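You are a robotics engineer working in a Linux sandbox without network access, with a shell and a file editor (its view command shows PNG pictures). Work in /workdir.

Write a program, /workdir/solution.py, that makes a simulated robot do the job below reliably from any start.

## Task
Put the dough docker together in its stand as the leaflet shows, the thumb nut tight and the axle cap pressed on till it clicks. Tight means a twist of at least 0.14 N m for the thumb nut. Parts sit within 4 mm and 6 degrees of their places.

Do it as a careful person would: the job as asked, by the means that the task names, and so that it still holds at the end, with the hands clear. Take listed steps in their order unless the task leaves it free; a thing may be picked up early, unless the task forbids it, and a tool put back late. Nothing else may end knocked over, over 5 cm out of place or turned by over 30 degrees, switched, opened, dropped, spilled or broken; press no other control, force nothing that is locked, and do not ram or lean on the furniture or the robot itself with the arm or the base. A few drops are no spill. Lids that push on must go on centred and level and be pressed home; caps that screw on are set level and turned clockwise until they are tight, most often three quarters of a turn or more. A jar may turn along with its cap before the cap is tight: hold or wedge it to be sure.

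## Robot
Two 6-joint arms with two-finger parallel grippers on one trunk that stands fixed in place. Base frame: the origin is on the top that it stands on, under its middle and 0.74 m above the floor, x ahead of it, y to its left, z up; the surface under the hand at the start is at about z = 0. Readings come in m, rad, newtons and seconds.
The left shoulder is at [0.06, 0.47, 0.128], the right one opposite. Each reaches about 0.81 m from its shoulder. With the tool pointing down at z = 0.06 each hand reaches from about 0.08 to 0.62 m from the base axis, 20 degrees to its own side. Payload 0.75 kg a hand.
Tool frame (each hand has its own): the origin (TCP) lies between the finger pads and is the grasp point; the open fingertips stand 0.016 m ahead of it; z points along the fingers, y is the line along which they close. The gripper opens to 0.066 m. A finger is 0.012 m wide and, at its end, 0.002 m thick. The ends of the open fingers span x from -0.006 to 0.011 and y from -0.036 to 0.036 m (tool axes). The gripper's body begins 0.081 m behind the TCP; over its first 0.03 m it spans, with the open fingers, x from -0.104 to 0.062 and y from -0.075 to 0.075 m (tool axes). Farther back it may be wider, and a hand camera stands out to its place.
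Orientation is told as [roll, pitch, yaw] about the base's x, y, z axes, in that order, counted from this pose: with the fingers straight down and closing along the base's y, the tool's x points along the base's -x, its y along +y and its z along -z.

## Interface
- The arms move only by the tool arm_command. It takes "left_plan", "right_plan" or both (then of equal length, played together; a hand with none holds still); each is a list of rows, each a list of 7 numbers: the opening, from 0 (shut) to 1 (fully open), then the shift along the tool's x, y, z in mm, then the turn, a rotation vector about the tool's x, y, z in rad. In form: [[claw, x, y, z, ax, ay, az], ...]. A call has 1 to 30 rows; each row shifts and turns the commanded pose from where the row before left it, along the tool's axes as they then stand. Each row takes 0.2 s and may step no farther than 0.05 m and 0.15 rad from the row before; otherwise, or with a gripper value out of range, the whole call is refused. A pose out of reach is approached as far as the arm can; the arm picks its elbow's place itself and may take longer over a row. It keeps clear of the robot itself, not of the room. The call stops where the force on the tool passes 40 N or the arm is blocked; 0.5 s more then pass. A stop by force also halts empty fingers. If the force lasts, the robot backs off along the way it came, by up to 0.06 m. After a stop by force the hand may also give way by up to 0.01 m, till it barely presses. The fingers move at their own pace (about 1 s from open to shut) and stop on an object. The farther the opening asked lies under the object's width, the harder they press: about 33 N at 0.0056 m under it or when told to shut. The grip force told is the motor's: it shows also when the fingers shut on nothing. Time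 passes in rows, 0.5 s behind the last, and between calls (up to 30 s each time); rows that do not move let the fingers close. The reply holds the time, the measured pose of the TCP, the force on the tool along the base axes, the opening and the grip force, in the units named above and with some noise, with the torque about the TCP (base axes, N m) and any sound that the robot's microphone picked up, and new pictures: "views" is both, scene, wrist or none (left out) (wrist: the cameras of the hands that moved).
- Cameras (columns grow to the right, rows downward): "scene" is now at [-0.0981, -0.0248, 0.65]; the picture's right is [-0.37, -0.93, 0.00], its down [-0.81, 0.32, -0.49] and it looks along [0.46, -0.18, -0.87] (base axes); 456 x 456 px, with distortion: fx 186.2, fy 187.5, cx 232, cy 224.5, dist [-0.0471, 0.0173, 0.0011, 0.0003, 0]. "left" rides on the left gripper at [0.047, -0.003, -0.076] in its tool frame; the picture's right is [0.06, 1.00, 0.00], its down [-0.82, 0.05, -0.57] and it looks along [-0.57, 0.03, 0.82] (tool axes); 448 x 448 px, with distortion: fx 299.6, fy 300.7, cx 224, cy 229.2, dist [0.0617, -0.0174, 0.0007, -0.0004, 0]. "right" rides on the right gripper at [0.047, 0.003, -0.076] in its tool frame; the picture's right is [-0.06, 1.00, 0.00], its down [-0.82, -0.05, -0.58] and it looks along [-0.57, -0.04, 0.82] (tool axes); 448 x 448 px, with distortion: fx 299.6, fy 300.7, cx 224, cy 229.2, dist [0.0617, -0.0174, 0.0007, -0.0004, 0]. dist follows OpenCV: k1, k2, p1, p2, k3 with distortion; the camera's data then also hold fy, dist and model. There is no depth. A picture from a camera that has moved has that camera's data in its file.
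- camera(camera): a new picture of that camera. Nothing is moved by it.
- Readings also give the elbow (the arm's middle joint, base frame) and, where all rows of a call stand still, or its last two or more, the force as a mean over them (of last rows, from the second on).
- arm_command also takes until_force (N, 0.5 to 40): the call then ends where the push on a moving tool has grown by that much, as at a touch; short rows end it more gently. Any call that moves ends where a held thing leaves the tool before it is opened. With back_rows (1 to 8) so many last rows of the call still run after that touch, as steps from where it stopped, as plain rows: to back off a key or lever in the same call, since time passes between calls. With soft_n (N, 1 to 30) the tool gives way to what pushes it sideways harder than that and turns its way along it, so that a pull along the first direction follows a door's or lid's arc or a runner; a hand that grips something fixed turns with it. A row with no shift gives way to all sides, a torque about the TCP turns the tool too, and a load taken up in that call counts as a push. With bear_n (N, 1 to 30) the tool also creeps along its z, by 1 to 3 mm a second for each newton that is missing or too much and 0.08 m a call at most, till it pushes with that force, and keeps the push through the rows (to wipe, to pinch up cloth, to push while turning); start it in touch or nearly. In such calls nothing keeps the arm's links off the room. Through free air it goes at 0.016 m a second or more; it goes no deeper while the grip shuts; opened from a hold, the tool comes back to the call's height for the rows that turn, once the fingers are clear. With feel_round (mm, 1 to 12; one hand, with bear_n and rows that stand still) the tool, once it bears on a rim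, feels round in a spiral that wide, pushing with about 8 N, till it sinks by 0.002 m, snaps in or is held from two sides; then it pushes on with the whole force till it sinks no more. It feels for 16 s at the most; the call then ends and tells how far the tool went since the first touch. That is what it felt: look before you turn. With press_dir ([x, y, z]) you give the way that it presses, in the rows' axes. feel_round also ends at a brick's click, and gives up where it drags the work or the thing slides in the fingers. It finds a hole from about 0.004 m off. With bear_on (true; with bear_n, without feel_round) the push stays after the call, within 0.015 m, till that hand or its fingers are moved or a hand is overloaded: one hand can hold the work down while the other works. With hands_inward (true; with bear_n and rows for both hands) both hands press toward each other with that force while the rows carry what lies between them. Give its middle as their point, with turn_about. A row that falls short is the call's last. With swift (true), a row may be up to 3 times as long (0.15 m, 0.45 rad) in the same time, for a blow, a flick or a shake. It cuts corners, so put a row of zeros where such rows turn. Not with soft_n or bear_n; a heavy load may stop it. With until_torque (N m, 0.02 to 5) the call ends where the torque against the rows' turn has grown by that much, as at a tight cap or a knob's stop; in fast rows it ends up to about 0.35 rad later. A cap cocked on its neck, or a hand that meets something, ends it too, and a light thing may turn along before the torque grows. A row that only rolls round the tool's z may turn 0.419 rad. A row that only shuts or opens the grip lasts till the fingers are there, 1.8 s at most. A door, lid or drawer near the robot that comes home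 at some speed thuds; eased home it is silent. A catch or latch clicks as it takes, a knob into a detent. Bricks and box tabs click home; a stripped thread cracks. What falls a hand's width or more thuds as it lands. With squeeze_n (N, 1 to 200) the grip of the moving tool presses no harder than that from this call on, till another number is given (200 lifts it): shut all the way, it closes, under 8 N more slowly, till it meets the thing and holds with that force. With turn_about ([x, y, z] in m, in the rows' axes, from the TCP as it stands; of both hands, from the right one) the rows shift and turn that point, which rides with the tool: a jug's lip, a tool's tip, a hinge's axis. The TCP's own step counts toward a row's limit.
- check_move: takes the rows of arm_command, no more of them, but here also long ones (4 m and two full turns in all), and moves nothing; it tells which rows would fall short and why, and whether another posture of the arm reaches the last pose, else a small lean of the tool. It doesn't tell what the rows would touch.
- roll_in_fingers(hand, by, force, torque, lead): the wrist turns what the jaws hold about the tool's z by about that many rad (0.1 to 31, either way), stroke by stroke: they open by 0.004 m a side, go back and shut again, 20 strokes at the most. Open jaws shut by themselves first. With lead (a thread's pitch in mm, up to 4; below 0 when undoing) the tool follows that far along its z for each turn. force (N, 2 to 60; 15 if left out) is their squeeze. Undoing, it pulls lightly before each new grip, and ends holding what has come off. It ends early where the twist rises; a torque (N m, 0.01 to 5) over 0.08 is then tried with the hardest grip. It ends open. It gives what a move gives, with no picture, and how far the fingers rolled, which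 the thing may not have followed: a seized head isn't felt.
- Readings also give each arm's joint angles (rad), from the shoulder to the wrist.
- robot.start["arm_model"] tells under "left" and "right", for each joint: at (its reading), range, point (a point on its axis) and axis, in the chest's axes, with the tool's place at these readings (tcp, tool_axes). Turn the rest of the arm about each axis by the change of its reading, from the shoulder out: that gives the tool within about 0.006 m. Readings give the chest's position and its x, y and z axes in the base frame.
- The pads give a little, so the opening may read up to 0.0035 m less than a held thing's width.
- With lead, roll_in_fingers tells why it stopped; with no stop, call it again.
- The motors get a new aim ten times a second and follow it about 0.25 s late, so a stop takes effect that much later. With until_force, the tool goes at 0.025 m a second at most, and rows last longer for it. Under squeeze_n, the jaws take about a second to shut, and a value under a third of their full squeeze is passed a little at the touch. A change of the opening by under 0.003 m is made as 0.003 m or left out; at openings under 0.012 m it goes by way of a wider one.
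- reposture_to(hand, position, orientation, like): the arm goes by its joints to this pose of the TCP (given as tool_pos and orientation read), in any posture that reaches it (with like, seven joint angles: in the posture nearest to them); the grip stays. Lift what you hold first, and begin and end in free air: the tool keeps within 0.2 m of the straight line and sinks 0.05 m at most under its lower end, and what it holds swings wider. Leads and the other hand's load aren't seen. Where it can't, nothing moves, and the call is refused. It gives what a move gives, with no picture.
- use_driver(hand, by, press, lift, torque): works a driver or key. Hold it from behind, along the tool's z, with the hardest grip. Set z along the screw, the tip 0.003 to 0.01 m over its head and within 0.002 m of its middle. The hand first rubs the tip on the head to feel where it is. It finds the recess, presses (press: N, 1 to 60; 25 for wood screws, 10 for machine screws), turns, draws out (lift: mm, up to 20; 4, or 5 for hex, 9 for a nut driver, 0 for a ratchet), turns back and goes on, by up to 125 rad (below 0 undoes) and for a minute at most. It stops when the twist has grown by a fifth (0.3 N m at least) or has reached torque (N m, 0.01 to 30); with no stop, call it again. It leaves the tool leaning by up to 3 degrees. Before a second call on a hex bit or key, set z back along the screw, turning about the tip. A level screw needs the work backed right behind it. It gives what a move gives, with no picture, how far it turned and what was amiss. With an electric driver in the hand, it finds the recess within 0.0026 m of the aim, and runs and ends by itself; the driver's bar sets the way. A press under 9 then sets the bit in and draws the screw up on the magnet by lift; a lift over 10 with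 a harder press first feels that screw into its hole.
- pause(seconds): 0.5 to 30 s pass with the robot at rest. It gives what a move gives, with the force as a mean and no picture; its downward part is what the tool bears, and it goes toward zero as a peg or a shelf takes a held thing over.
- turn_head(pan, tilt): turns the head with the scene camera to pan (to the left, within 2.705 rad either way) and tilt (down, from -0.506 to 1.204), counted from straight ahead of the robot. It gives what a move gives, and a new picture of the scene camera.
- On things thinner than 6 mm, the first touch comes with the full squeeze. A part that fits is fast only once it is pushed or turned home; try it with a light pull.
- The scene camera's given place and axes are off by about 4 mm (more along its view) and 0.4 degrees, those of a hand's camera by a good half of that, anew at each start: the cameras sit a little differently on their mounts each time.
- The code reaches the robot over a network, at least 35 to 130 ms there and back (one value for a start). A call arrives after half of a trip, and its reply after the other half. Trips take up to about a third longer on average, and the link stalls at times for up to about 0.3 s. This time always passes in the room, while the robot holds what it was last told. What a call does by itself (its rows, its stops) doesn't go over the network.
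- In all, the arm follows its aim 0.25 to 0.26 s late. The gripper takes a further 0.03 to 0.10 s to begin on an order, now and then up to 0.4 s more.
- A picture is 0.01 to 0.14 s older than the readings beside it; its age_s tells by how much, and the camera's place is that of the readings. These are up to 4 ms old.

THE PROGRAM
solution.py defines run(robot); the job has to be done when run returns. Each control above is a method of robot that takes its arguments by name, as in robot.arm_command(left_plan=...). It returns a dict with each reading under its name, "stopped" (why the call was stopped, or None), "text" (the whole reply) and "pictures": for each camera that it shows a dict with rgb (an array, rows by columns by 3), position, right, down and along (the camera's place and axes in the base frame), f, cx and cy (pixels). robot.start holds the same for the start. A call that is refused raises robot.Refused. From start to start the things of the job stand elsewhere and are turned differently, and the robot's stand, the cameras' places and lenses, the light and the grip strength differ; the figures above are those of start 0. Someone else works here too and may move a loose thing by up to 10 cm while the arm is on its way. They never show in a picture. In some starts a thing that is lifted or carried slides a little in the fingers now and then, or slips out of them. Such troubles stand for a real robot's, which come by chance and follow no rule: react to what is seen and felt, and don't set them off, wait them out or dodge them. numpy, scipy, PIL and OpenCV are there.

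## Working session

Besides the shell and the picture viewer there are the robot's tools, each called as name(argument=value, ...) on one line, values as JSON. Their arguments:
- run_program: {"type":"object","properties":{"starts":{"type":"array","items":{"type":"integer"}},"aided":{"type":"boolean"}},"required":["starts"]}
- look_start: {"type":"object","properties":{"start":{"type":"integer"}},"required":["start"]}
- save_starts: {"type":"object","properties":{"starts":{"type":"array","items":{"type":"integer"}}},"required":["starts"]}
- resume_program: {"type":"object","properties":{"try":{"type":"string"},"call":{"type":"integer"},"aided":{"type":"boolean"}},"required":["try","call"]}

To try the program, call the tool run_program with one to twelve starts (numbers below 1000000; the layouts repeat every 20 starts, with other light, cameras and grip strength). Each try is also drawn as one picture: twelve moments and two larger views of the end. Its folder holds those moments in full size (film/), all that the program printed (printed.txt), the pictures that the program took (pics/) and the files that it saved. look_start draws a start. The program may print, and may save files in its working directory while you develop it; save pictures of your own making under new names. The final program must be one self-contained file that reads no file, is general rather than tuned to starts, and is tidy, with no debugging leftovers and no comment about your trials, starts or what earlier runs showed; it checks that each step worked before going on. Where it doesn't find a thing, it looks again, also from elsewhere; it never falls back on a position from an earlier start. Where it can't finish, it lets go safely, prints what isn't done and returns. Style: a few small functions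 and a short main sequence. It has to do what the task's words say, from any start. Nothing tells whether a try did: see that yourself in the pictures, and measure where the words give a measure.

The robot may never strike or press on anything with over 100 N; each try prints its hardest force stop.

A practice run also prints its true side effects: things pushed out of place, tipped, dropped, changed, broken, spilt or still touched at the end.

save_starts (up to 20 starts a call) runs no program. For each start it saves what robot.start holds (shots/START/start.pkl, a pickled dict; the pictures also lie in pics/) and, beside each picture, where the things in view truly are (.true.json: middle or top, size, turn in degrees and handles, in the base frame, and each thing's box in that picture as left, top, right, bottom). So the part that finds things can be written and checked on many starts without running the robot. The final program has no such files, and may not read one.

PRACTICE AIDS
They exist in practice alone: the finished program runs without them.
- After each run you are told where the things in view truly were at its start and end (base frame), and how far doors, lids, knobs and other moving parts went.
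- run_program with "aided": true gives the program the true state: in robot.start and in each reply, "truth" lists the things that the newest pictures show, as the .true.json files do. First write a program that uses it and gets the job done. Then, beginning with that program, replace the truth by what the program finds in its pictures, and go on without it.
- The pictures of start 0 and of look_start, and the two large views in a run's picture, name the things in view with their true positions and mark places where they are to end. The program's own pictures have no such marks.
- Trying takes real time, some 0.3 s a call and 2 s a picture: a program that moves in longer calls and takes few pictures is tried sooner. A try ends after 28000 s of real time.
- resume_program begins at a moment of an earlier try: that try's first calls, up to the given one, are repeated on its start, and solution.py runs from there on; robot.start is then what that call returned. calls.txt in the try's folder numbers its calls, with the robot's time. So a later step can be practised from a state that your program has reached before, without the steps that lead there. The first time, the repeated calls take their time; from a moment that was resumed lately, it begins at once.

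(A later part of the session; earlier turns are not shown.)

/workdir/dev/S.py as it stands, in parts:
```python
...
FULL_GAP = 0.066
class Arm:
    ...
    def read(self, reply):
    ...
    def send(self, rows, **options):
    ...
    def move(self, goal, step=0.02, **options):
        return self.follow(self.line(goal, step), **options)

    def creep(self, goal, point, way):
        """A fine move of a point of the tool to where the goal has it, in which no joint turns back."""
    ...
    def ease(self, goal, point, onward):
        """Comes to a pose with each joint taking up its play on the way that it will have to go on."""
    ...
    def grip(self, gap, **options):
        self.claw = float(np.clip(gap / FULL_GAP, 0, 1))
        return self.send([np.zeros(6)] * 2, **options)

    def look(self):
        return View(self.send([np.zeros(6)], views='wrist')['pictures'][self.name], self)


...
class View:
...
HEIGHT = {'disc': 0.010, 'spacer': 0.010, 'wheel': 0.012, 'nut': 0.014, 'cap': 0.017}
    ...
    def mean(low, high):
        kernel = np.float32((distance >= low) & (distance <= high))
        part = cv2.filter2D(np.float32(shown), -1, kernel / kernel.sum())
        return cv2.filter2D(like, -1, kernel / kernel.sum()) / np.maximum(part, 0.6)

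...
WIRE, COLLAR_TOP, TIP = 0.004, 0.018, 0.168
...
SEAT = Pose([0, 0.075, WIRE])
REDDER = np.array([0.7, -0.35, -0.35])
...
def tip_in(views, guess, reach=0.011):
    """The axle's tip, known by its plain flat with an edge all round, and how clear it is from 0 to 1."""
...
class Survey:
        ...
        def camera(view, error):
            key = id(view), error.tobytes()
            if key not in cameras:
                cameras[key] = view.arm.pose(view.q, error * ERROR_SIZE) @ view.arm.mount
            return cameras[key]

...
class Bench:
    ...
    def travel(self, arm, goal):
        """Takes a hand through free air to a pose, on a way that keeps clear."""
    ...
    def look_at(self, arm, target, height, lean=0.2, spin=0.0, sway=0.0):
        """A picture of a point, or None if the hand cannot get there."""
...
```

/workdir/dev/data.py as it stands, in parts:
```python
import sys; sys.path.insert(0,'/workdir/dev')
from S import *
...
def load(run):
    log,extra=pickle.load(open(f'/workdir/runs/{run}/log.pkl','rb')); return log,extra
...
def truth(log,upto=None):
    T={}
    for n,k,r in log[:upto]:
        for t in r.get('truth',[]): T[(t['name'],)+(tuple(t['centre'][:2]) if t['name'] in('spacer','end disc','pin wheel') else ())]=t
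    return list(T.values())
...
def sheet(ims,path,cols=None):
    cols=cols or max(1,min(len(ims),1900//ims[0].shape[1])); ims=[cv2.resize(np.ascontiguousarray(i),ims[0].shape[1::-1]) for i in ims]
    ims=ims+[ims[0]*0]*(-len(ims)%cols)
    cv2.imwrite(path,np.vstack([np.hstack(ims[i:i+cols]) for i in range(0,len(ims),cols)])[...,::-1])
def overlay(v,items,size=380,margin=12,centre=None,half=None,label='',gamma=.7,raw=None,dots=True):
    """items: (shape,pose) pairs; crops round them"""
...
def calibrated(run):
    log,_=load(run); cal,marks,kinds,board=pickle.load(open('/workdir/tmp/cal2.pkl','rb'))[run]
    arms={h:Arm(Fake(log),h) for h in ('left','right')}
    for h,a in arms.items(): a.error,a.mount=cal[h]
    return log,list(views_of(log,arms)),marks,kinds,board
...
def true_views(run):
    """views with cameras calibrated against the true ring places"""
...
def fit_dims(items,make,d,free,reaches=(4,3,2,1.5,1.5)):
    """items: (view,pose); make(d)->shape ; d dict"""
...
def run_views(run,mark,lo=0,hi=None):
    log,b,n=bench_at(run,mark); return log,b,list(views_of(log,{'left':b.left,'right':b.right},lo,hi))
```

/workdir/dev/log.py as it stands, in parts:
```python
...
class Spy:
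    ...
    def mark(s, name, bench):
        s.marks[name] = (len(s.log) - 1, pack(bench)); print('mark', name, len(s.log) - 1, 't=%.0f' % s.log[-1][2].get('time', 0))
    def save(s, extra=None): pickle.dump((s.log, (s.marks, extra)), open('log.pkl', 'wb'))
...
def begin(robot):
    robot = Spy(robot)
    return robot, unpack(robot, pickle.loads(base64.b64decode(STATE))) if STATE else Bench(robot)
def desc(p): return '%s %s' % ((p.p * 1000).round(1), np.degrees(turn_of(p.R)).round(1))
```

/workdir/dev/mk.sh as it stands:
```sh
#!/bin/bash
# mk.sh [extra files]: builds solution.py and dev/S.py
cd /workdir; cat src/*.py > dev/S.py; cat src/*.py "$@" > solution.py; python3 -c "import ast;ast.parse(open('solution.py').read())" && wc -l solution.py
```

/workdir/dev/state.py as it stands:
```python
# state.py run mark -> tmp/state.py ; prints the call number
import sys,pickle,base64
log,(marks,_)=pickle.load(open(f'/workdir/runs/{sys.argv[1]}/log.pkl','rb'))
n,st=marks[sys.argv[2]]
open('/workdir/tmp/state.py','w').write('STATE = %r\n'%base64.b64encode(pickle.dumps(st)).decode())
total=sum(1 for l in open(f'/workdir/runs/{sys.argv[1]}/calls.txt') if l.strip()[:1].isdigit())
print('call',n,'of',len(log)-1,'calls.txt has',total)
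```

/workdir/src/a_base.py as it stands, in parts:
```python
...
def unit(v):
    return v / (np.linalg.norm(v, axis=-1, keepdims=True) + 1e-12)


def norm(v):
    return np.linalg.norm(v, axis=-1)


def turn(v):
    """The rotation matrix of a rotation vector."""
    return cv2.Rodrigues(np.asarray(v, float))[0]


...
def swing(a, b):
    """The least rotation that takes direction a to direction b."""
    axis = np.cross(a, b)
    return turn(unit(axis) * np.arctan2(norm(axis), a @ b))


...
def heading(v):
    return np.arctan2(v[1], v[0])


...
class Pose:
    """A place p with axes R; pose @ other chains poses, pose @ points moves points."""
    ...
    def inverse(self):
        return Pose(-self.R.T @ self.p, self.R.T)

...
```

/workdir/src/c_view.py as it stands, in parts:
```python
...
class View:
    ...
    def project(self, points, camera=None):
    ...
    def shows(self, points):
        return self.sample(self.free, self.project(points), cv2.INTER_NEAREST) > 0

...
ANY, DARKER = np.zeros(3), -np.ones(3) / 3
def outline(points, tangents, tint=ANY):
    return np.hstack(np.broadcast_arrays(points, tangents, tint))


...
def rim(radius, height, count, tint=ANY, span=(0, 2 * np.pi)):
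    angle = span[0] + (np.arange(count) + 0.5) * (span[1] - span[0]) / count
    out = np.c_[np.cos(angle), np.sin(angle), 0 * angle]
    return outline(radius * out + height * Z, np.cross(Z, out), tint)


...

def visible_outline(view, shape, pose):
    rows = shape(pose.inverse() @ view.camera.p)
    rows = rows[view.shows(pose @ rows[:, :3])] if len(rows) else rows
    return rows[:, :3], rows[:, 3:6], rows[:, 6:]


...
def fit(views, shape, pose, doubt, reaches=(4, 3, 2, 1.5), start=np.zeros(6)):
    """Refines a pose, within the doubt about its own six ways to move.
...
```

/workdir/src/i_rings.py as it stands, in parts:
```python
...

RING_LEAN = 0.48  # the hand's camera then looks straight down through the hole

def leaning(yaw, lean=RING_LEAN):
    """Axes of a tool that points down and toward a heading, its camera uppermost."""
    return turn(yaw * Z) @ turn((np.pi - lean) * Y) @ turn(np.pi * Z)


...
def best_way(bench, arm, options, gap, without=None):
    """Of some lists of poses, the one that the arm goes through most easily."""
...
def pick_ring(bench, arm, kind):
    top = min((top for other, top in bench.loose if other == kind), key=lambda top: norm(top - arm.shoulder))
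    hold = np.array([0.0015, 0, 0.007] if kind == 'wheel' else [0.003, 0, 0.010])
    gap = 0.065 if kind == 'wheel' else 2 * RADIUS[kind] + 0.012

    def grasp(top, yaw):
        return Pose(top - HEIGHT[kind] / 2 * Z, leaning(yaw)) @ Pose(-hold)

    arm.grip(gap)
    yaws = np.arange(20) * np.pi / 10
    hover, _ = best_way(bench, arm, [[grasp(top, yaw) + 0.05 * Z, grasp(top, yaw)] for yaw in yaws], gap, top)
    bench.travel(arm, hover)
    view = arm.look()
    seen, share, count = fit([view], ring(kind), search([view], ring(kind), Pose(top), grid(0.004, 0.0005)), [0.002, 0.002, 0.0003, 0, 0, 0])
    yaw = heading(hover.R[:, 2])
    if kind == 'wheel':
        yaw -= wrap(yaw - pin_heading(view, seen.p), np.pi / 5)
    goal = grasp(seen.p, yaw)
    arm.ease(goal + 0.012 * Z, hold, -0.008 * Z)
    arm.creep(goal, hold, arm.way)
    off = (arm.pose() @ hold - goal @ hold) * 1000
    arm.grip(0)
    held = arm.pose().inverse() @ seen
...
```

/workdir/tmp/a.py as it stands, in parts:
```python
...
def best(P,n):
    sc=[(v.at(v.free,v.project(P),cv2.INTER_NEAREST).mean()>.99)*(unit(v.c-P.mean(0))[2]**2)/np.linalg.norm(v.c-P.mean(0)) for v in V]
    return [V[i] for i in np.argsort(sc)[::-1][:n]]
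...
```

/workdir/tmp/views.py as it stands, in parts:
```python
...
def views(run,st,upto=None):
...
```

View /workdir/tmp/a.png

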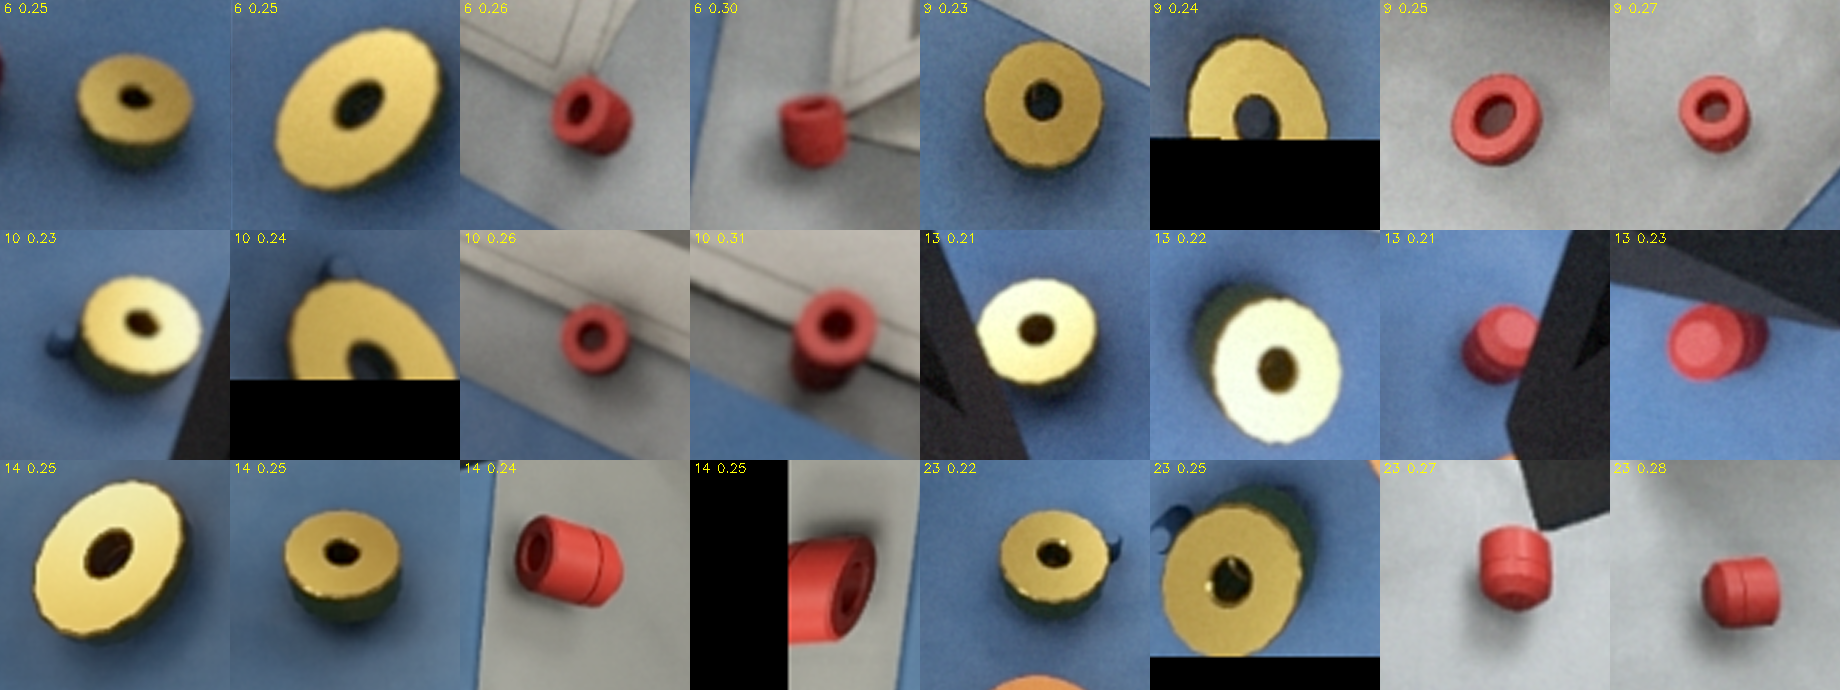

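```bash
cd /workdir && python3 - <<'EOF'
import sys,time; sys.path.insert(0,'/workdir/dev')
from data import *
C=pickle.load(open('tmp/cal2.pkl','rb'))
E=np.array([c[0][h][0][9:] for c in C.values() for h in ('left','right')])*1000
print(E.mean(0),E.std(0))
p='src/i_rings.py'; s=open(p).read()
s=s.replace('''    hold = np.array([0.0015, 0, 0.007] if kind == 'wheel' else [0.003, 0, 0.010])
''','''    hold, lean = np.array(HOLD[kind]), 0 if kind in ('nut', 'cap') else RING_LEAN
''').replace("leaning(yaw)) @ Pose(-hold)","leaning(yaw, lean)) @ Pose(-hold)")
s=s.replace("RING_LEAN = 0.48","HOLD = {'disc': (0.003, 0, 0.01), 'spacer': (0.003, 0, 0.01), 'wheel': (0.0015, 0, 0.007), 'nut': (0, 0, 0.0125), 'cap': (0.002, 0, 0.014)}\nRING_LEAN = 0.48")
s=s.replace("yaw = heading(hover.R[:, 2])","yaw = heading(hover.R[:, 0])")
open(p,'w').write(s)
EOF
cat > dev/e9.py <<'EOF'
def run(robot):
    robot, bench = begin(robot)
    try:
        arm = bench.right
        bench.loose.append(('nut', np.array([.383 + .007, -.234 + .001, .026])))
        held = pick_ring(bench, arm, 'nut')
        print('held', desc(held))
        tip = bench.frame @ (TIP * Z); mouth = Pose(-HEIGHT['nut'] * Z)
        def at(height): return Pose(tip + height * Z, R) @ (held @ mouth).inverse()
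        options = []
        for yaw in np.arange(12) * np.pi / 6:
            R = turn(yaw * Z)
            options.append([at(0.03), at(.012) @ Pose(.052 * X), at(.012) @ Pose(-.03 * X), at(0.012)])
        way = best_way(bench, arm, options, arm.gap, bench.frame); R = (way[0] @ held).R
        bench.travel(arm, way[0]); views = []
        for pose in way[1:3]:
            arm.move(pose, .015); views.append(arm.look())
        tip, clear = tip_in(views, tip)
        print(' tip', ((tip - bench.stand @ SEAT @ (TIP * Z)) * 1000).round(1), round(clear, 2), arm.q)
        R = swing(Z, unit(tip - (bench.stand @ SEAT).p)) @ turn(heading(R[:, 0]) * Z)
        point = (held @ mouth).p
        spy = bench.look_at(bench.left, tip + -.015 * Z, .2, 1.1, 0, 0)
        arm.ease(at(0.002), point, -0.008 * Z)
        print('before', (arm.pose() @ point - tip) * 1000); arm.look(); bench.left.look()
        arm.creep(at(-0.009), point, arm.way)
        print('after', (arm.pose() @ point - tip) * 1000, arm.reply['right_ft_force']); arm.look(); bench.left.look()
        bench.tip = tip; bench.held = held
        robot.mark('nut', bench)
        for k in range(2):
            arm.read(robot.roll_in_fingers(hand='right', by=6.28, lead=1.25, torque=0.2))
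            arm.claw = arm.gap / FULL_GAP
            print('rolled', (arm.pose() @ point - tip) * 1000, arm.gap, arm.q, arm.reply['time']); arm.look(); bench.left.look()
    except Exception:
        print(traceback.format_exc()[-600:])
    robot.save()
EOF
python3 dev/state.py 015_start1 ring11; dev/mk.sh dev/log.py tmp/state.py dev/e9.py
```

```text
[ 0.3347  0.0549 -0.7955 -0.4026 -1.6638  0.0394] [0.2433 0.2205 0.5225 2.3355 1.2095 0.2112]
call 359 of 359 calls.txt has 435
1132 solution.py
```

resume_program(try="015_start1", call=435, aided=true)

```text
start 1: the program ran to its end; ended at 947 s after 34 calls; force stops 0; side effects: none; picture: runs/016_start1/film.png
truly, at the start (base frame, m): docker frame middle [0.319, -0.054, 0.024], turned -90.0 degrees; end disc middle [0.26, -0.25, 0.025], turned -90.0 degrees; pin wheel middle [0.145, 0.212, 0.026], turned -90.0 degrees; spacer middle [0.135, -0.255, 0.025], turned -90.0 degrees; pin wheel middle [0.145, 0.122, 0.026], turned -90.0 degrees; spacer middle [0.135, -0.318, 0.025], turned -90.0 degrees; pin wheel middle [0.235, 0.212, 0.026], turned -90.0 degrees; spacer middle [0.195, -0.255, 0.025], turned -90.0 degrees; pin wheel middle [0.235, 0.122, 0.026], turned -90.0 degrees; spacer middle [0.195, -0.318, 0.025], turned -90.0 degrees; pin wheel middle [0.315, 0.167, 0.026], turned -90.0 degrees; end disc middle [0.26, -0.322, 0.025], turned -90.0 degrees; thumb nut middle [0.383, -0.234, 0.019], turned 124.0 degrees; axle cap middle [0.391, -0.313, 0.021], turned 108.0 degrees; docker stand middle [0.17, -0.08, 0.064], turned -90.0 degrees; dough docker leaflet middle [0.54, -0.05, 0.133], turned -91.0 degrees
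truly, at the end (base frame, m): docker frame middle [0.167, -0.095, 0.11], turned -89.0 degrees; end disc middle [0.162, -0.006, 0.16], turned -160.0 degrees; pin wheel middle [0.167, -0.006, 0.062], turned -91.0 degrees; pin wheel middle [0.165, -0.006, 0.105], turned -19.0 degrees; pin wheel middle [0.166, -0.006, 0.084], turned -127.0 degrees; pin wheel middle [0.164, -0.006, 0.127], turned -52.0 degrees; pin wheel middle [0.163, -0.006, 0.149], turned -53.0 degrees; thumb nut middle [0.161, -0.006, 0.181], turned -5.0 degrees; axle cap middle [0.391, -0.313, 0.021], turned 108.0 degrees; docker stand middle [0.17, -0.08, 0.064], turned -90.0 degrees; docker drying board middle [0.255, -0.05, 0.014], turned -90.0 degrees; dough docker leaflet middle [0.54, -0.05, 0.133], turned -91.0 degrees
nut seen 0.62 off [-1.  -0.5 -0.9] gap 0.0277 held [ 0.2  0.1 -0. ] [-0.1 -0.1  0. ] 0.62
held [-1.6 -0.1  3.8] [  81.9 -160.3   -0.1]
 tip [-3.  -0.3  0.6] 0.56 [ 1.4116  0.5243  0.8184 -0.0678  1.8362 -1.1826]
before [ 0.3494 -0.5823  1.954 ]
after [-1.0103 -0.0395 -7.2356] [3.6, 16.9, 4.4]
mark nut 28 t=883
  [29] stopped: the force on the tool changed by as much as was asked; the commanded pose is now the measured one
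  [29] stopped: the force on the tool changed by as much as was asked; the commanded pose is now the measured one
  [29] fingers rolled: 3.857
  [29] strokes: 3
rolled [ 0.0705 -1.0327  1.9281] 0.0649 [ 1.3517  0.4409  0.9987 -0.0648  1.7257  3.0205] 938.0
  [32] stopped: the jaws are shut, and hold nothing
  [32] fingers rolled: 0.0
  [32] strokes: 0
  [32] stopped: the jaws are shut, and hold nothing
rolled [ 0.9301 -1.3437  2.5947] 0.0 [ 1.3512  0.4405  0.9972 -0.0679  1.7273  3.0194] 944.9
```

```bash
cd /workdir && python3 - <<'EOF'
import sys,time; sys.path.insert(0,'/workdir/dev')
from data import *
log,b,V=run_views('016_start1','nut')
print(log[29][2]['text'])
print([(v.i,v.arm.name[0]) for v in V])
for i in (23,26,27,28,30,31,34):
    for t in log[i][2].get('truth',[]):
        if 'nut' in t['name']: print(i,t)
ims=[overlay(v,[],size=380,centre=np.array([224,224.]) if v.arm.name=='right' else v.project(b.tip),half=224 if v.arm.name=='right' else 80,label=v.i,gamma=.85) for v in V[1:]]
sheet(ims,'tmp/a.png',5)
EOF
```

```text
time: 938.0
left_tool_pos: [0.2568, 0.4046, 0.2494]
left_orientation: [-0.003, -0.003, -0.328]
left_ft_force: [0.1, -0.4, 0.1]
left_ft_torque: [-0.05, -0.03, 0.01]
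left_finger_gap: 0.0658
left_grip_force: 0.1
left_joint angles: [0.318, -0.501, 0.0, 1.974, 0.003, 1.665, -0.01]
left_elbow: [-0.0271, 0.4991, 0.4201]
right_tool_pos: [0.1756, -0.0096, 0.2139]
right_orientation: [0.061, -0.031, -1.679]
right_ft_force: [-3.6, -10.7, -6.6]
right_ft_torque: [0.28, -0.12, -0.01]
right_finger_gap: 0.0649
right_grip_force: 0.0
right_joint angles: [1.351, 0.44, 0.0, 1.0, -0.065, 1.724, 3.019]
right_elbow: [0.1001, -0.2931, 0.3739]
chest position: [-0.0, 0.0, 0.1282]
chest axes: [[1.0, 0.0, 0.0], [0.0, 1.0, 0.0], [0.0, 0.0, 1.0]]
head pan, tilt: [-0.098, 1.1]
stopped: the force on the tool changed by as much as was asked; the commanded pose is now the measured one
fingers rolled: 3.857
strokes: 3
[(3, 'r'), (13, 'r'), (16, 'r'), (18, 'r'), (24, 'r'), (25, 'l'), (27, 'r'), (28, 'l'), (30, 'r'), (31, 'l'), (33, 'r'), (34, 'l')]
23 {'name': 'thumb nut', 'centre': [0.167, -0.007, 0.206], 'size': [0.03, 0.029, 0.014], 'yaw': -146.0, 'tilt': 1, 'foot_top_z': [0.199, 0.213]}
26 {'name': 'thumb nut', 'centre': [0.166, -0.006, 0.197], 'size': [0.03, 0.029, 0.014], 'yaw': -145.0, 'tilt': 1, 'foot_top_z': [0.189, 0.204]}
27 {'name': 'thumb nut', 'centre': [0.166, -0.006, 0.197], 'size': [0.03, 0.029, 0.014], 'yaw': -145.0, 'tilt': 1, 'foot_top_z': [0.189, 0.204]}
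28 {'name': 'thumb nut', 'centre': [0.166, -0.006, 0.197], 'size': [0.03, 0.029, 0.014], 'yaw': -145.0, 'tilt': 1, 'foot_top_z': [0.189, 0.204]}
30 {'name': 'thumb nut', 'centre': [0.161, -0.006, 0.181], 'size': [0.03, 0.029, 0.014], 'yaw': -5.0, 'tilt': 3, 'foot_top_z': [0.173, 0.189]}
31 {'name': 'thumb nut', 'centre': [0.161, -0.006, 0.181], 'size': [0.03, 0.029, 0.014], 'yaw': -5.0, 'tilt': 3, 'foot_top_z': [0.173, 0.189]}
34 {'name': 'thumb nut', 'centre': [0.161, -0.006, 0.181], 'size': [0.03, 0.029, 0.014], 'yaw': -5.0, 'tilt': 3, 'foot_top_z': [0.173, 0.189]}
```

View /workdir/tmp/a.png

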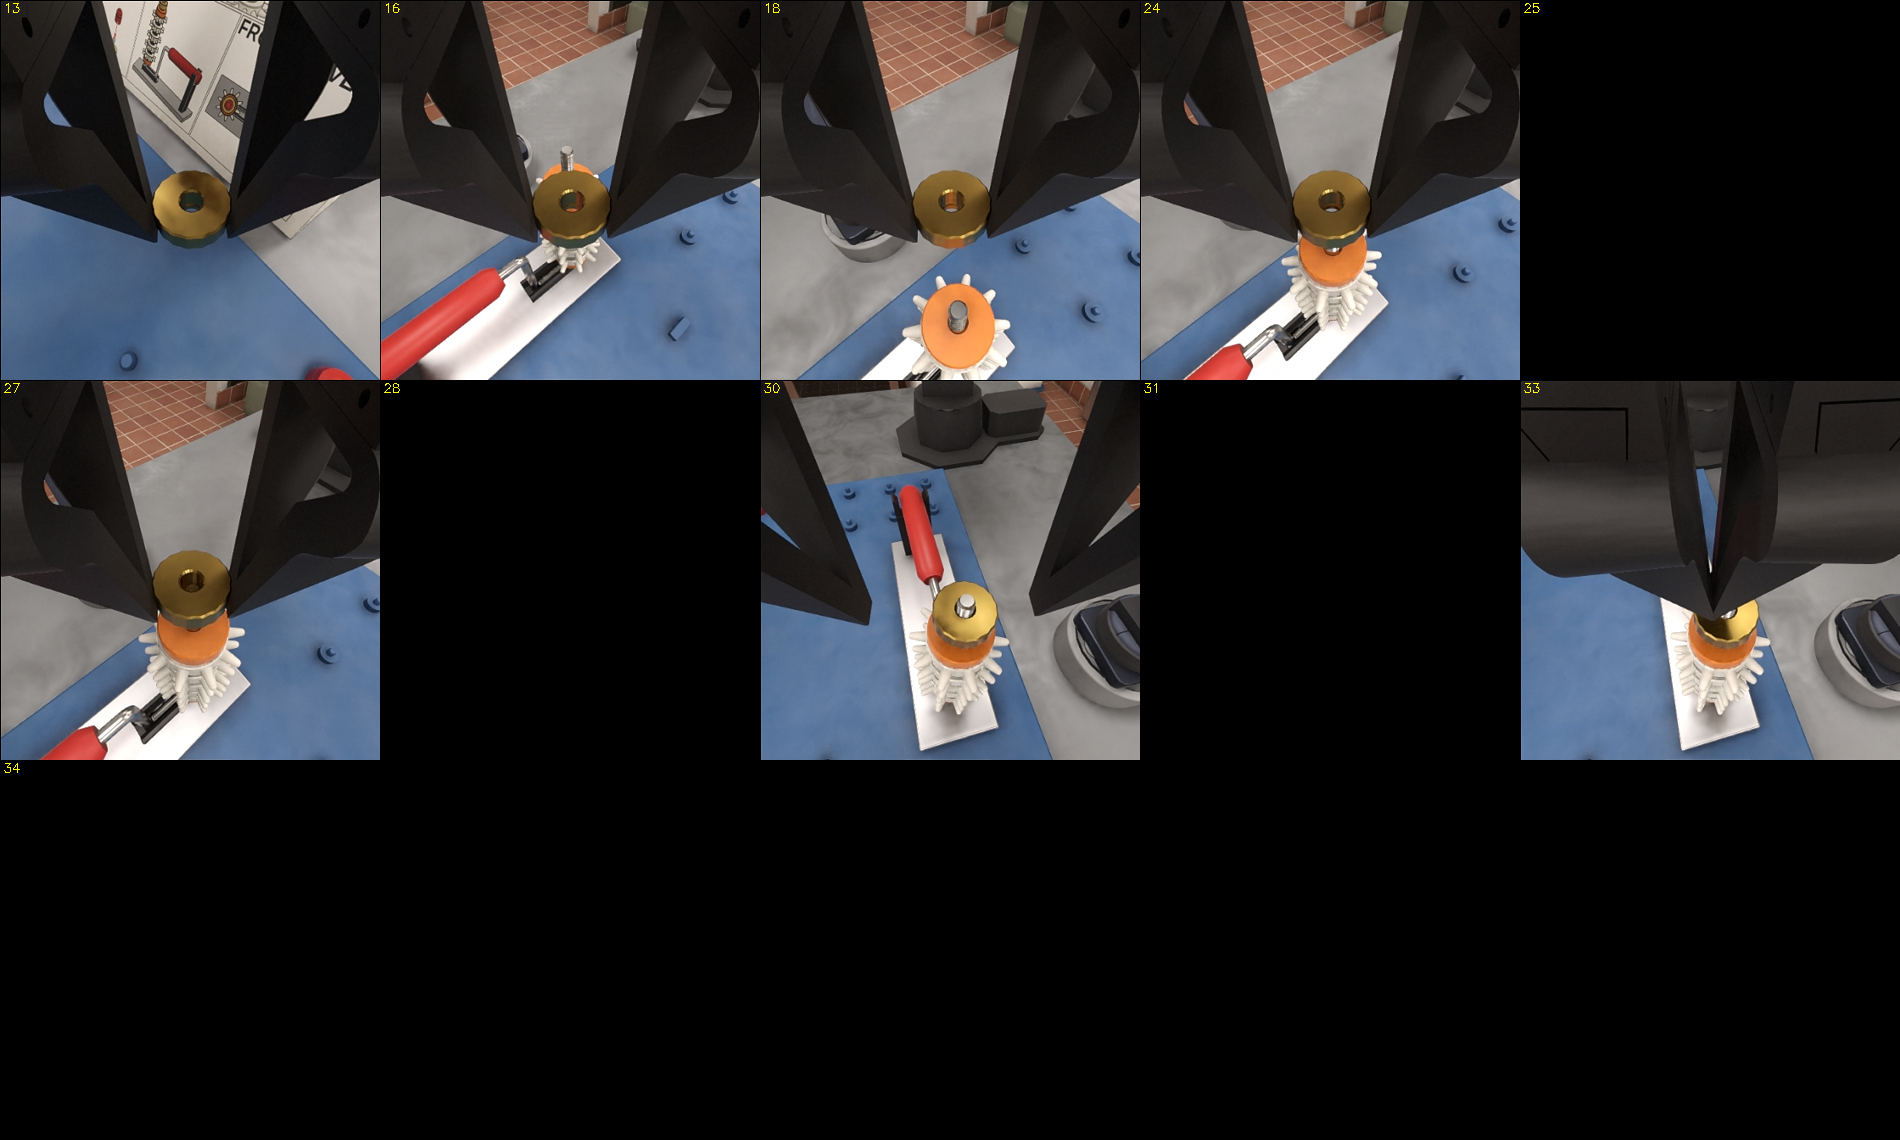

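```bash
cd /workdir && cat > dev/e9.py <<'EOF'
def run(robot):
    robot, bench = begin(robot)
    def tr(name):
        for t in arm.reply['truth']:
            if name in t['name']: return t['centre'], t['yaw'], t['tilt']
    def say(s):
        arm.look(); r = arm.reply
        print(s, 'z %.1f' % (arm.pose().p[2] * 1000), 'q6 %.2f' % arm.q[5], 'F', r['right_ft_force'][2], 'T %.3f' % (arm.pose().R[:, 2] @ r['right_ft_torque']), 'nut', tr('nut'), 'stand', tr('stand'))
    try:
        arm = bench.right
        say('begin')
        for k in range(3):
            arm.creep(arm.pose() + -.008 * Z, 0 * Z, arm.way); say('down')
        for k in range(8):
            n = int((2.8 - arm.q[5]) / .3)
            r = arm.send([[0, 0, 0, 0, 0, .3]] * n + [[0] * 6], until_torque=0.12); say('turned')
            if r['stopped']: break
            arm.grip(.042)
            arm.send([[0, 0, 0, 0, 0, -.4]] * 13 + [[0, 0, 1.25, 0, 0, 0], [0] * 6])
            arm.grip(0); say('regrip')
        robot.mark('snug', bench)
        for k in range(14):
            arm.send([[0, 0, 0, 0, 0, .04]] + [[0] * 6]); say('step')
            if arm.q[5] > 2.95: break
    except Exception:
        print(traceback.format_exc()[-600:])
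    robot.save()
EOF
python3 dev/state.py 016_start1 nut; dev/mk.sh dev/log.py tmp/state.py dev/e9.py
```

```text
call 28 of 34 calls.txt has 469
1124 solution.py
```

resume_program(try="016_start1", call=463, aided=true)

```text
start 1: the program ran to its end; ended at 1012 s after 79 calls; force stops 0; side effects: dk nut is still touched; picture: runs/017_start1/film.png
truly, at the start (base frame, m): docker frame middle [0.319, -0.054, 0.024], turned -90.0 degrees; end disc middle [0.26, -0.25, 0.025], turned -90.0 degrees; pin wheel middle [0.145, 0.212, 0.026], turned -90.0 degrees; spacer middle [0.135, -0.255, 0.025], turned -90.0 degrees; pin wheel middle [0.145, 0.122, 0.026], turned -90.0 degrees; spacer middle [0.135, -0.318, 0.025], turned -90.0 degrees; pin wheel middle [0.235, 0.212, 0.026], turned -90.0 degrees; spacer middle [0.195, -0.255, 0.025], turned -90.0 degrees; pin wheel middle [0.235, 0.122, 0.026], turned -90.0 degrees; spacer middle [0.195, -0.318, 0.025], turned -90.0 degrees; pin wheel middle [0.315, 0.167, 0.026], turned -90.0 degrees; end disc middle [0.26, -0.322, 0.025], turned -90.0 degrees; thumb nut middle [0.383, -0.234, 0.019], turned 124.0 degrees; axle cap middle [0.391, -0.313, 0.021], turned 108.0 degrees; docker stand middle [0.17, -0.08, 0.064], turned -90.0 degrees; dough docker leaflet middle [0.54, -0.05, 0.133], turned -91.0 degrees
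truly, at the end (base frame, m): docker frame middle [0.165, -0.09, 0.114], turned -88.0 degrees; end disc middle [0.157, 0.001, 0.159], turned -158.0 degrees; pin wheel middle [0.164, -0.004, 0.062], turned -90.0 degrees; pin wheel middle [0.161, -0.002, 0.105], turned -18.0 degrees; pin wheel middle [0.163, -0.003, 0.083], turned -126.0 degrees; pin wheel middle [0.16, -0.001, 0.127], turned -50.0 degrees; pin wheel middle [0.158, 0.0, 0.149], turned -50.0 degrees; thumb nut middle [0.157, 0.002, 0.173], turned -138.0 degrees; docker stand middle [0.169, -0.08, 0.064], turned -89.0 degrees; docker drying board middle [0.255, -0.05, 0.014], turned -90.0 degrees; dough docker leaflet middle [0.54, -0.05, 0.133], turned -91.0 degrees
0, 0) stand ([0.17, -0.08, 0.064], -90.0, 0)
turned z 185.5 q6 2.76 F 1.0 T -0.058 nut ([0.166, -0.005, 0.176], -13.0, 1) stand ([0.17, -0.08, 0.064], -90.0, 0)
regrip z 186.1 q6 -2.44 F -0.4 T 0.012 nut ([0.169, -0.006, 0.176], -12.0, 0) stand ([0.17, -0.08, 0.064], -90.0, 0)
turned z 184.8 q6 2.66 F 1.0 T -0.052 nut ([0.167, -0.004, 0.175], 65.0, 1) stand ([0.17, -0.08, 0.064], -90.0, 0)
regrip z 184.8 q6 -2.54 F -0.2 T -0.030 nut ([0.171, -0.006, 0.174], 65.0, 0) stand ([0.17, -0.08, 0.064], -90.0, 0)
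  [50] stopped: stopped in row 15 (right hand): the torque grew by the amount asked; the commanded pose is now the m
turned z 185.7 q6 1.28 F 0.0 T 0.310 nut ([0.158, -0.007, 0.176], -143.0, 4) stand ([0.169, -0.08, 0.064], -89.0, 0)
mark snug 51 t=985
step z 185.7 q6 1.28 F 0.2 T -0.226 nut ([0.158, -0.007, 0.176], -143.0, 4) stand ([0.169, -0.08, 0.064], -89.0, 0)
step z 185.4 q6 1.31 F 3.9 T -0.269 nut ([0.158, -0.007, 0.175], -143.0, 4) stand ([0.169, -0.081, 0.064], -89.0, 0)
step z 184.7 q6 1.35 F 1.1 T -0.377 nut ([0.159, -0.007, 0.175], -143.0, 3) stand ([0.169, -0.081, 0.064], -89.0, 0)
step z 184.7 q6 1.38 F -3.1 T -0.396 nut ([0.159, -0.007, 0.175], -143.0, 3) stand ([0.169, -0.081, 0.064], -89.0, 0)
step z 185.0 q6 1.43 F -2.9 T -0.305 nut ([0.159, -0.007, 0.175], -143.0, 3) stand ([0.169, -0.081, 0.064], -89.0, 0)
step z 184.7 q6 1.50 F 0.0 T 0.009 nut ([0.157, -0.006, 0.175], -143.0, 4) stand ([0.169, -0.08, 0.064], -89.0, 0)
step z 184.8 q6 1.53 F 2.4 T 0.034 nut ([0.158, -0.006, 0.175], -143.0, 4) stand ([0.169, -0.08, 0.064], -89.0, 0)
step z 184.7 q6 1.57 F 4.0 T -0.038 nut ([0.158, -0.005, 0.174], -143.0, 4) stand ([0.169, -0.08, 0.064], -89.0, 0)
step z 184.4 q6 1.61 F 0.5 T -0.041 nut ([0.158, -0.005, 0.174], -143.0, 4) stand ([0.169, -0.08, 0.064], -89.0, 0)
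  [70] stopped: stopped in row 2 (right hand): the held thing left the tool; the commanded pose is now the measured 
step z 184.4 q6 1.65 F 3.3 T 0.043 nut ([0.155, 0.001, 0.173], -138.0, 5) stand ([0.168, -0.08, 0.064], -89.0, 0)
step z 184.4 q6 1.69 F 5.0 T 0.041 nut ([0.156, 0.001, 0.173], -138.0, 5) stand ([0.169, -0.08, 0.064], -89.0, 0)
step z 184.3 q6 1.73 F 1.9 T 0.029 nut ([0.157, 0.001, 0.173], -138.0, 5) stand ([0.169, -0.08, 0.064], -89.0, 0)
step z 184.3 q6 1.77 F 0.6 T 0.002 nut ([0.157, 0.001, 0.173], -138.0, 5) stand ([0.169, -0.08, 0.064], -89.0, 0)
step z 184.3 q6 1.81 F -1.3 T -0.014 nut ([0.157, 0.002, 0.173], -138.0, 5) stand ([0.169, -0.08, 0.064], -89.0, 0)
```

```bash
cd /workdir && cat runs/017_start1/printed.txt | cut -c1-150
```

```text
begin z 207.0 q6 -1.24 F 3.5 T 0.047 nut ([0.166, -0.007, 0.197], -145.0, 1) stand ([0.17, -0.08, 0.064], -90.0, 0)
down z 198.8 q6 -1.24 F 4.0 T 0.026 nut ([0.165, -0.007, 0.188], -145.0, 1) stand ([0.17, -0.08, 0.064], -90.0, 0)
down z 192.6 q6 -1.24 F 3.0 T -0.013 nut ([0.166, -0.006, 0.182], -145.0, 1) stand ([0.17, -0.08, 0.064], -90.0, 0)
down z 191.3 q6 -1.24 F 8.4 T 0.023 nut ([0.165, -0.006, 0.181], -145.0, 2) stand ([0.17, -0.08, 0.064], -90.0, 0)
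turned z 191.4 q6 2.65 F -3.0 T -0.095 nut ([0.166, -0.007, 0.182], -7.0, 1) stand ([0.17, -0.08, 0.064], -90.0, 0)
regrip z 190.2 q6 -2.54 F 0.5 T -0.021 nut ([0.168, -0.006, 0.181], -4.0, 1) stand ([0.17, -0.08, 0.064], -90.0, 0)
turned z 189.2 q6 2.55 F 0.7 T -0.033 nut ([0.166, -0.006, 0.18], 71.0, 1) stand ([0.17, -0.08, 0.064], -90.0, 0)
regrip z 189.6 q6 -2.64 F -0.4 T -0.019 nut ([0.169, -0.006, 0.18], 71.0, 0) stand ([0.17, -0.08, 0.064], -90.0, 0)
turned z 189.0 q6 2.76 F 0.6 T -0.070 nut ([0.166, -0.004, 0.18], 131.0, 1) stand ([0.17, -0.08, 0.064], -90.0, 0)
regrip z 187.2 q6 -2.43 F 0.3 T -0.018 nut ([0.169, -0.006, 0.178], 134.0, 0) stand ([0.17, -0.08, 0.064], -90.0, 0)
turned z 188.3 q6 2.65 F -3.6 T -0.050 nut ([0.165, -0.004, 0.18], -151.0, 2) stand ([0.17, -0.08, 0.064], -90.0, 0)
regrip z 187.0 q6 -2.54 F -0.4 T -0.010 nut ([0.17, -0.006, 0.178], -148.0, 0) stand ([0.17, -0.08, 0.064], -90.0, 0)
turned z 186.5 q6 2.56 F -4.8 T -0.058 nut ([0.166, -0.004, 0.178], -73.0, 1) stand ([0.17, -0.08, 0.064], -90.0, 0)
regrip z 186.8 q6 -2.64 F 2.6 T 0.012 nut ([0.169, -0.006, 0.177], -72.0, 0) stand ([0.17, -0.08, 0.064], -90.0, 0)
turned z 185.5 q6 2.76 F 1.0 T -0.058 nut ([0.166, -0.005, 0.176], -13.0, 1) stand ([0.17, -0.08, 0.064], -90.0, 0)
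regrip z 186.1 q6 -2.44 F -0.4 T 0.012 nut ([0.169, -0.006, 0.176], -12.0, 0) stand ([0.17, -0.08, 0.064], -90.0, 0)
turned z 184.8 q6 2.66 F 1.0 T -0.052 nut ([0.167, -0.004, 0.175], 65.0, 1) stand ([0.17, -0.08, 0.064], -90.0, 0)
regrip z 184.8 q6 -2.54 F -0.2 T -0.030 nut ([0.171, -0.006, 0.174], 65.0, 0) stand ([0.17, -0.08, 0.064], -90.0, 0)
  [50] stopped: stopped in row 15 (right hand): the torque grew by the amount asked; the commanded pose is now the m
turned z 185.7 q6 1.28 F 0.0 T 0.310 nut ([0.158, -0.007, 0.176], -143.0, 4) stand ([0.169, -0.08, 0.064], -89.0, 0)
mark snug 51 t=985
step z 185.7 q6 1.28 F 0.2 T -0.226 nut ([0.158, -0.007, 0.176], -143.0, 4) stand ([0.169, -0.08, 0.064], -89.0, 0)
step z 185.4 q6 1.31 F 3.9 T -0.269 nut ([0.158, -0.007, 0.175], -143.0, 4) stand ([0.169, -0.081, 0.064], -89.0, 0)
step z 184.7 q6 1.35 F 1.1 T -0.377 nut ([0.159, -0.007, 0.175], -143.0, 3) stand ([0.169, -0.081, 0.064], -89.0, 0)
step z 184.7 q6 1.38 F -3.1 T -0.396 nut ([0.159, -0.007, 0.175], -143.0, 3) stand ([0.169, -0.081, 0.064], -89.0, 0)
step z 185.0 q6 1.43 F -2.9 T -0.305 nut ([0.159, -0.007, 0.175], -143.0, 3) stand ([0.169, -0.081, 0.064], -89.0, 0)
step z 184.7 q6 1.50 F 0.0 T 0.009 nut ([0.157, -0.006, 0.175], -143.0, 4) stand ([0.169, -0.08, 0.064], -89.0, 0)
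step z 184.8 q6 1.53 F 2.4 T 0.034 nut ([0.158, -0.006, 0.175], -143.0, 4) stand ([0.169, -0.08, 0.064], -89.0, 0)
step z 184.7 q6 1.57 F 4.0 T -0.038 nut ([0.158, -0.005, 0.174], -143.0, 4) stand ([0.169, -0.08, 0.064], -89.0, 0)
step z 184.4 q6 1.61 F 0.5 T -0.041 nut ([0.158, -0.005, 0.174], -143.0, 4) stand ([0.169, -0.08, 0.064], -89.0, 0)
  [70] stopped: stopped in row 2 (right hand): the held thing left the tool; the commanded pose is now the measured 
step z 184.4 q6 1.65 F 3.3 T 0.043 nut ([0.155, 0.001, 0.173], -138.0, 5) stand ([0.168, -0.08, 0.064], -89.0, 0)
step z 184.4 q6 1.69 F 5.0 T 0.041 nut ([0.156, 0.001, 0.173], -138.0, 5) stand ([0.169, -0.08, 0.064], -89.0, 0)
step z 184.3 q6 1.73 F 1.9 T 0.029 nut ([0.157, 0.001, 0.173], -138.0, 5) stand ([0.169, -0.08, 0.064], -89.0, 0)
step z 184.3 q6 1.77 F 0.6 T 0.002 nut ([0.157, 0.001, 0.173], -138.0, 5) stand ([0.169, -0.08, 0.064], -89.0, 0)
step z 184.3 q6 1.81 F -1.3 T -0.014 nut ([0.157, 0.002, 0.173], -138.0, 5) stand ([0.169, -0.08, 0.064], -89.0, 0)
```

```bash
cd /workdir
python3 - <<'EOF'
p='/workdir/src/c_view.py'; s=open(p).read()
s=s.replace('''def visible_outline(''','''def silhouette(points, eye, count, tint):
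    """The outline of the convex body that some points span."""
    local = (points - eye) @ swing(Z, unit(points.mean(0) - eye))
    flat = local[:, :2] / local[:, 2:]
    hull = cv2.convexHull(np.float32(flat), clockwise=True, returnPoints=False).ravel()
    hull = np.r_[hull, hull[0]]
    length = np.r_[0, np.cumsum(norm(np.diff(flat[hull], axis=0)))]
    place = np.interp((np.arange(count) + 0.5) / count * length[-1], length, np.arange(len(hull)))
    first, second = points[hull[place.astype(int)]], points[hull[place.astype(int) + 1]]
    return outline(first + (place % 1)[:, None] * (second - first), unit(second - first), tint)


def visible_outline(''')
open(p,'w').write(s)
EOF
dev/mk.sh; cat > tmp/cap.py <<'EOF'
import sys,time; sys.path.insert(0,'/workdir/dev')
from data import *
def make(d):
    pts=np.vstack([rim(r,h,36)[:,:3] for r,h in ((d['r'],-d['H']+.0005),(d['r'],-d['hs']),(d['rt'],0))])
    def sh(eye):
        rows=[silhouette(pts,eye,40,-REDDER)]
        if eye[2]<-d['H']-.2*norm(eye): rows.append(rim(d['hole'],-d['H'],16,DARKER))
        return np.vstack(rows)
    return sh
d=dict(r=.009,H=.017,hs=.004,rt=.0055,hole=.0045); items=[]; ims=[]
for run in ('009_start6','009_start9','009_start10','009_start13','009_start14','009_start23','009_start28','009_start12'):
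    log,V=true_views(run); t=[t for t in truth(log) if t['name']=='axle cap'][0]; c=np.array(t['centre'])
    W=sorted([v for v in V if v.shows(c+.012*np.array([X,-X,Y,-Y])).all()],key=lambda v:norm(v.camera.p-c))[:4]
    ti=np.radians(t['tilt']); best=[]
    for yaw in np.arange(12)*np.pi/6:
        g=Pose(c,turn(yaw*Z)@turn(ti*Y))@Pose(.0085*Z)
        p,s,n=fit(W,make(d),g,[.002]*3+[.2,.2,0],(3,2,1.5,1)); best.append((s,p))
    s,p=max(best,key=lambda b:b[0]); print(run,t['tilt'],t['size'],len(W),round(s,2),((p@(-.0085*Z)-c)*1e3).round(1),np.degrees(np.arccos(p.R[2,2])).round(1))
    items+=[(v,p) for v in W]
for k in range(2): d=fit_dims(items,make,d,['r','hs','rt','hole'],(2,1.5,1))
sheet([overlay(v,[(make(d),p)],size=200) for v,p in items[::2]],'tmp/a.png',8)
EOF
python3 tmp/cap.py
```

```text
1066 solution.py
009_start6 139 [0.018, 0.018, 0.017] 4 0.66 [-0.1 -0.  -1.1] 141.8
009_start9 180 [0.018, 0.018, 0.017] 4 0.82 [-0.  -0.4  0.3] 175.9
009_start10 160 [0.018, 0.018, 0.017] 4 0.57 [-1.  -1.5 -1.2] 161.0
009_start13 0 [0.018, 0.018, 0.017] 4 0.88 [ 0.2 -0.1  1.3] 3.0
009_start14 90 [0.018, 0.018, 0.017] 4 0.59 [ 0.3 -0.1 -0.8] 86.8
009_start23 89 [0.018, 0.018, 0.017] 4 0.61 [ 0.9 -0.  -0.6] 88.5
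009_start28 90 [0.018, 0.018, 0.017] 4 0.77 [-0.4 -0.8  1.6] 92.4
009_start12 0 [0.018, 0.018, 0.017] 4 0.82 [-0.5 -0.1 -0.6] 3.6
{'r': 8.77, 'hs': 3.65, 'rt': 4.8, 'hole': 4.4} good 0.78
{'r': 8.77, 'hs': 3.62, 'rt': 4.79, 'hole': 4.4} good 0.78
```

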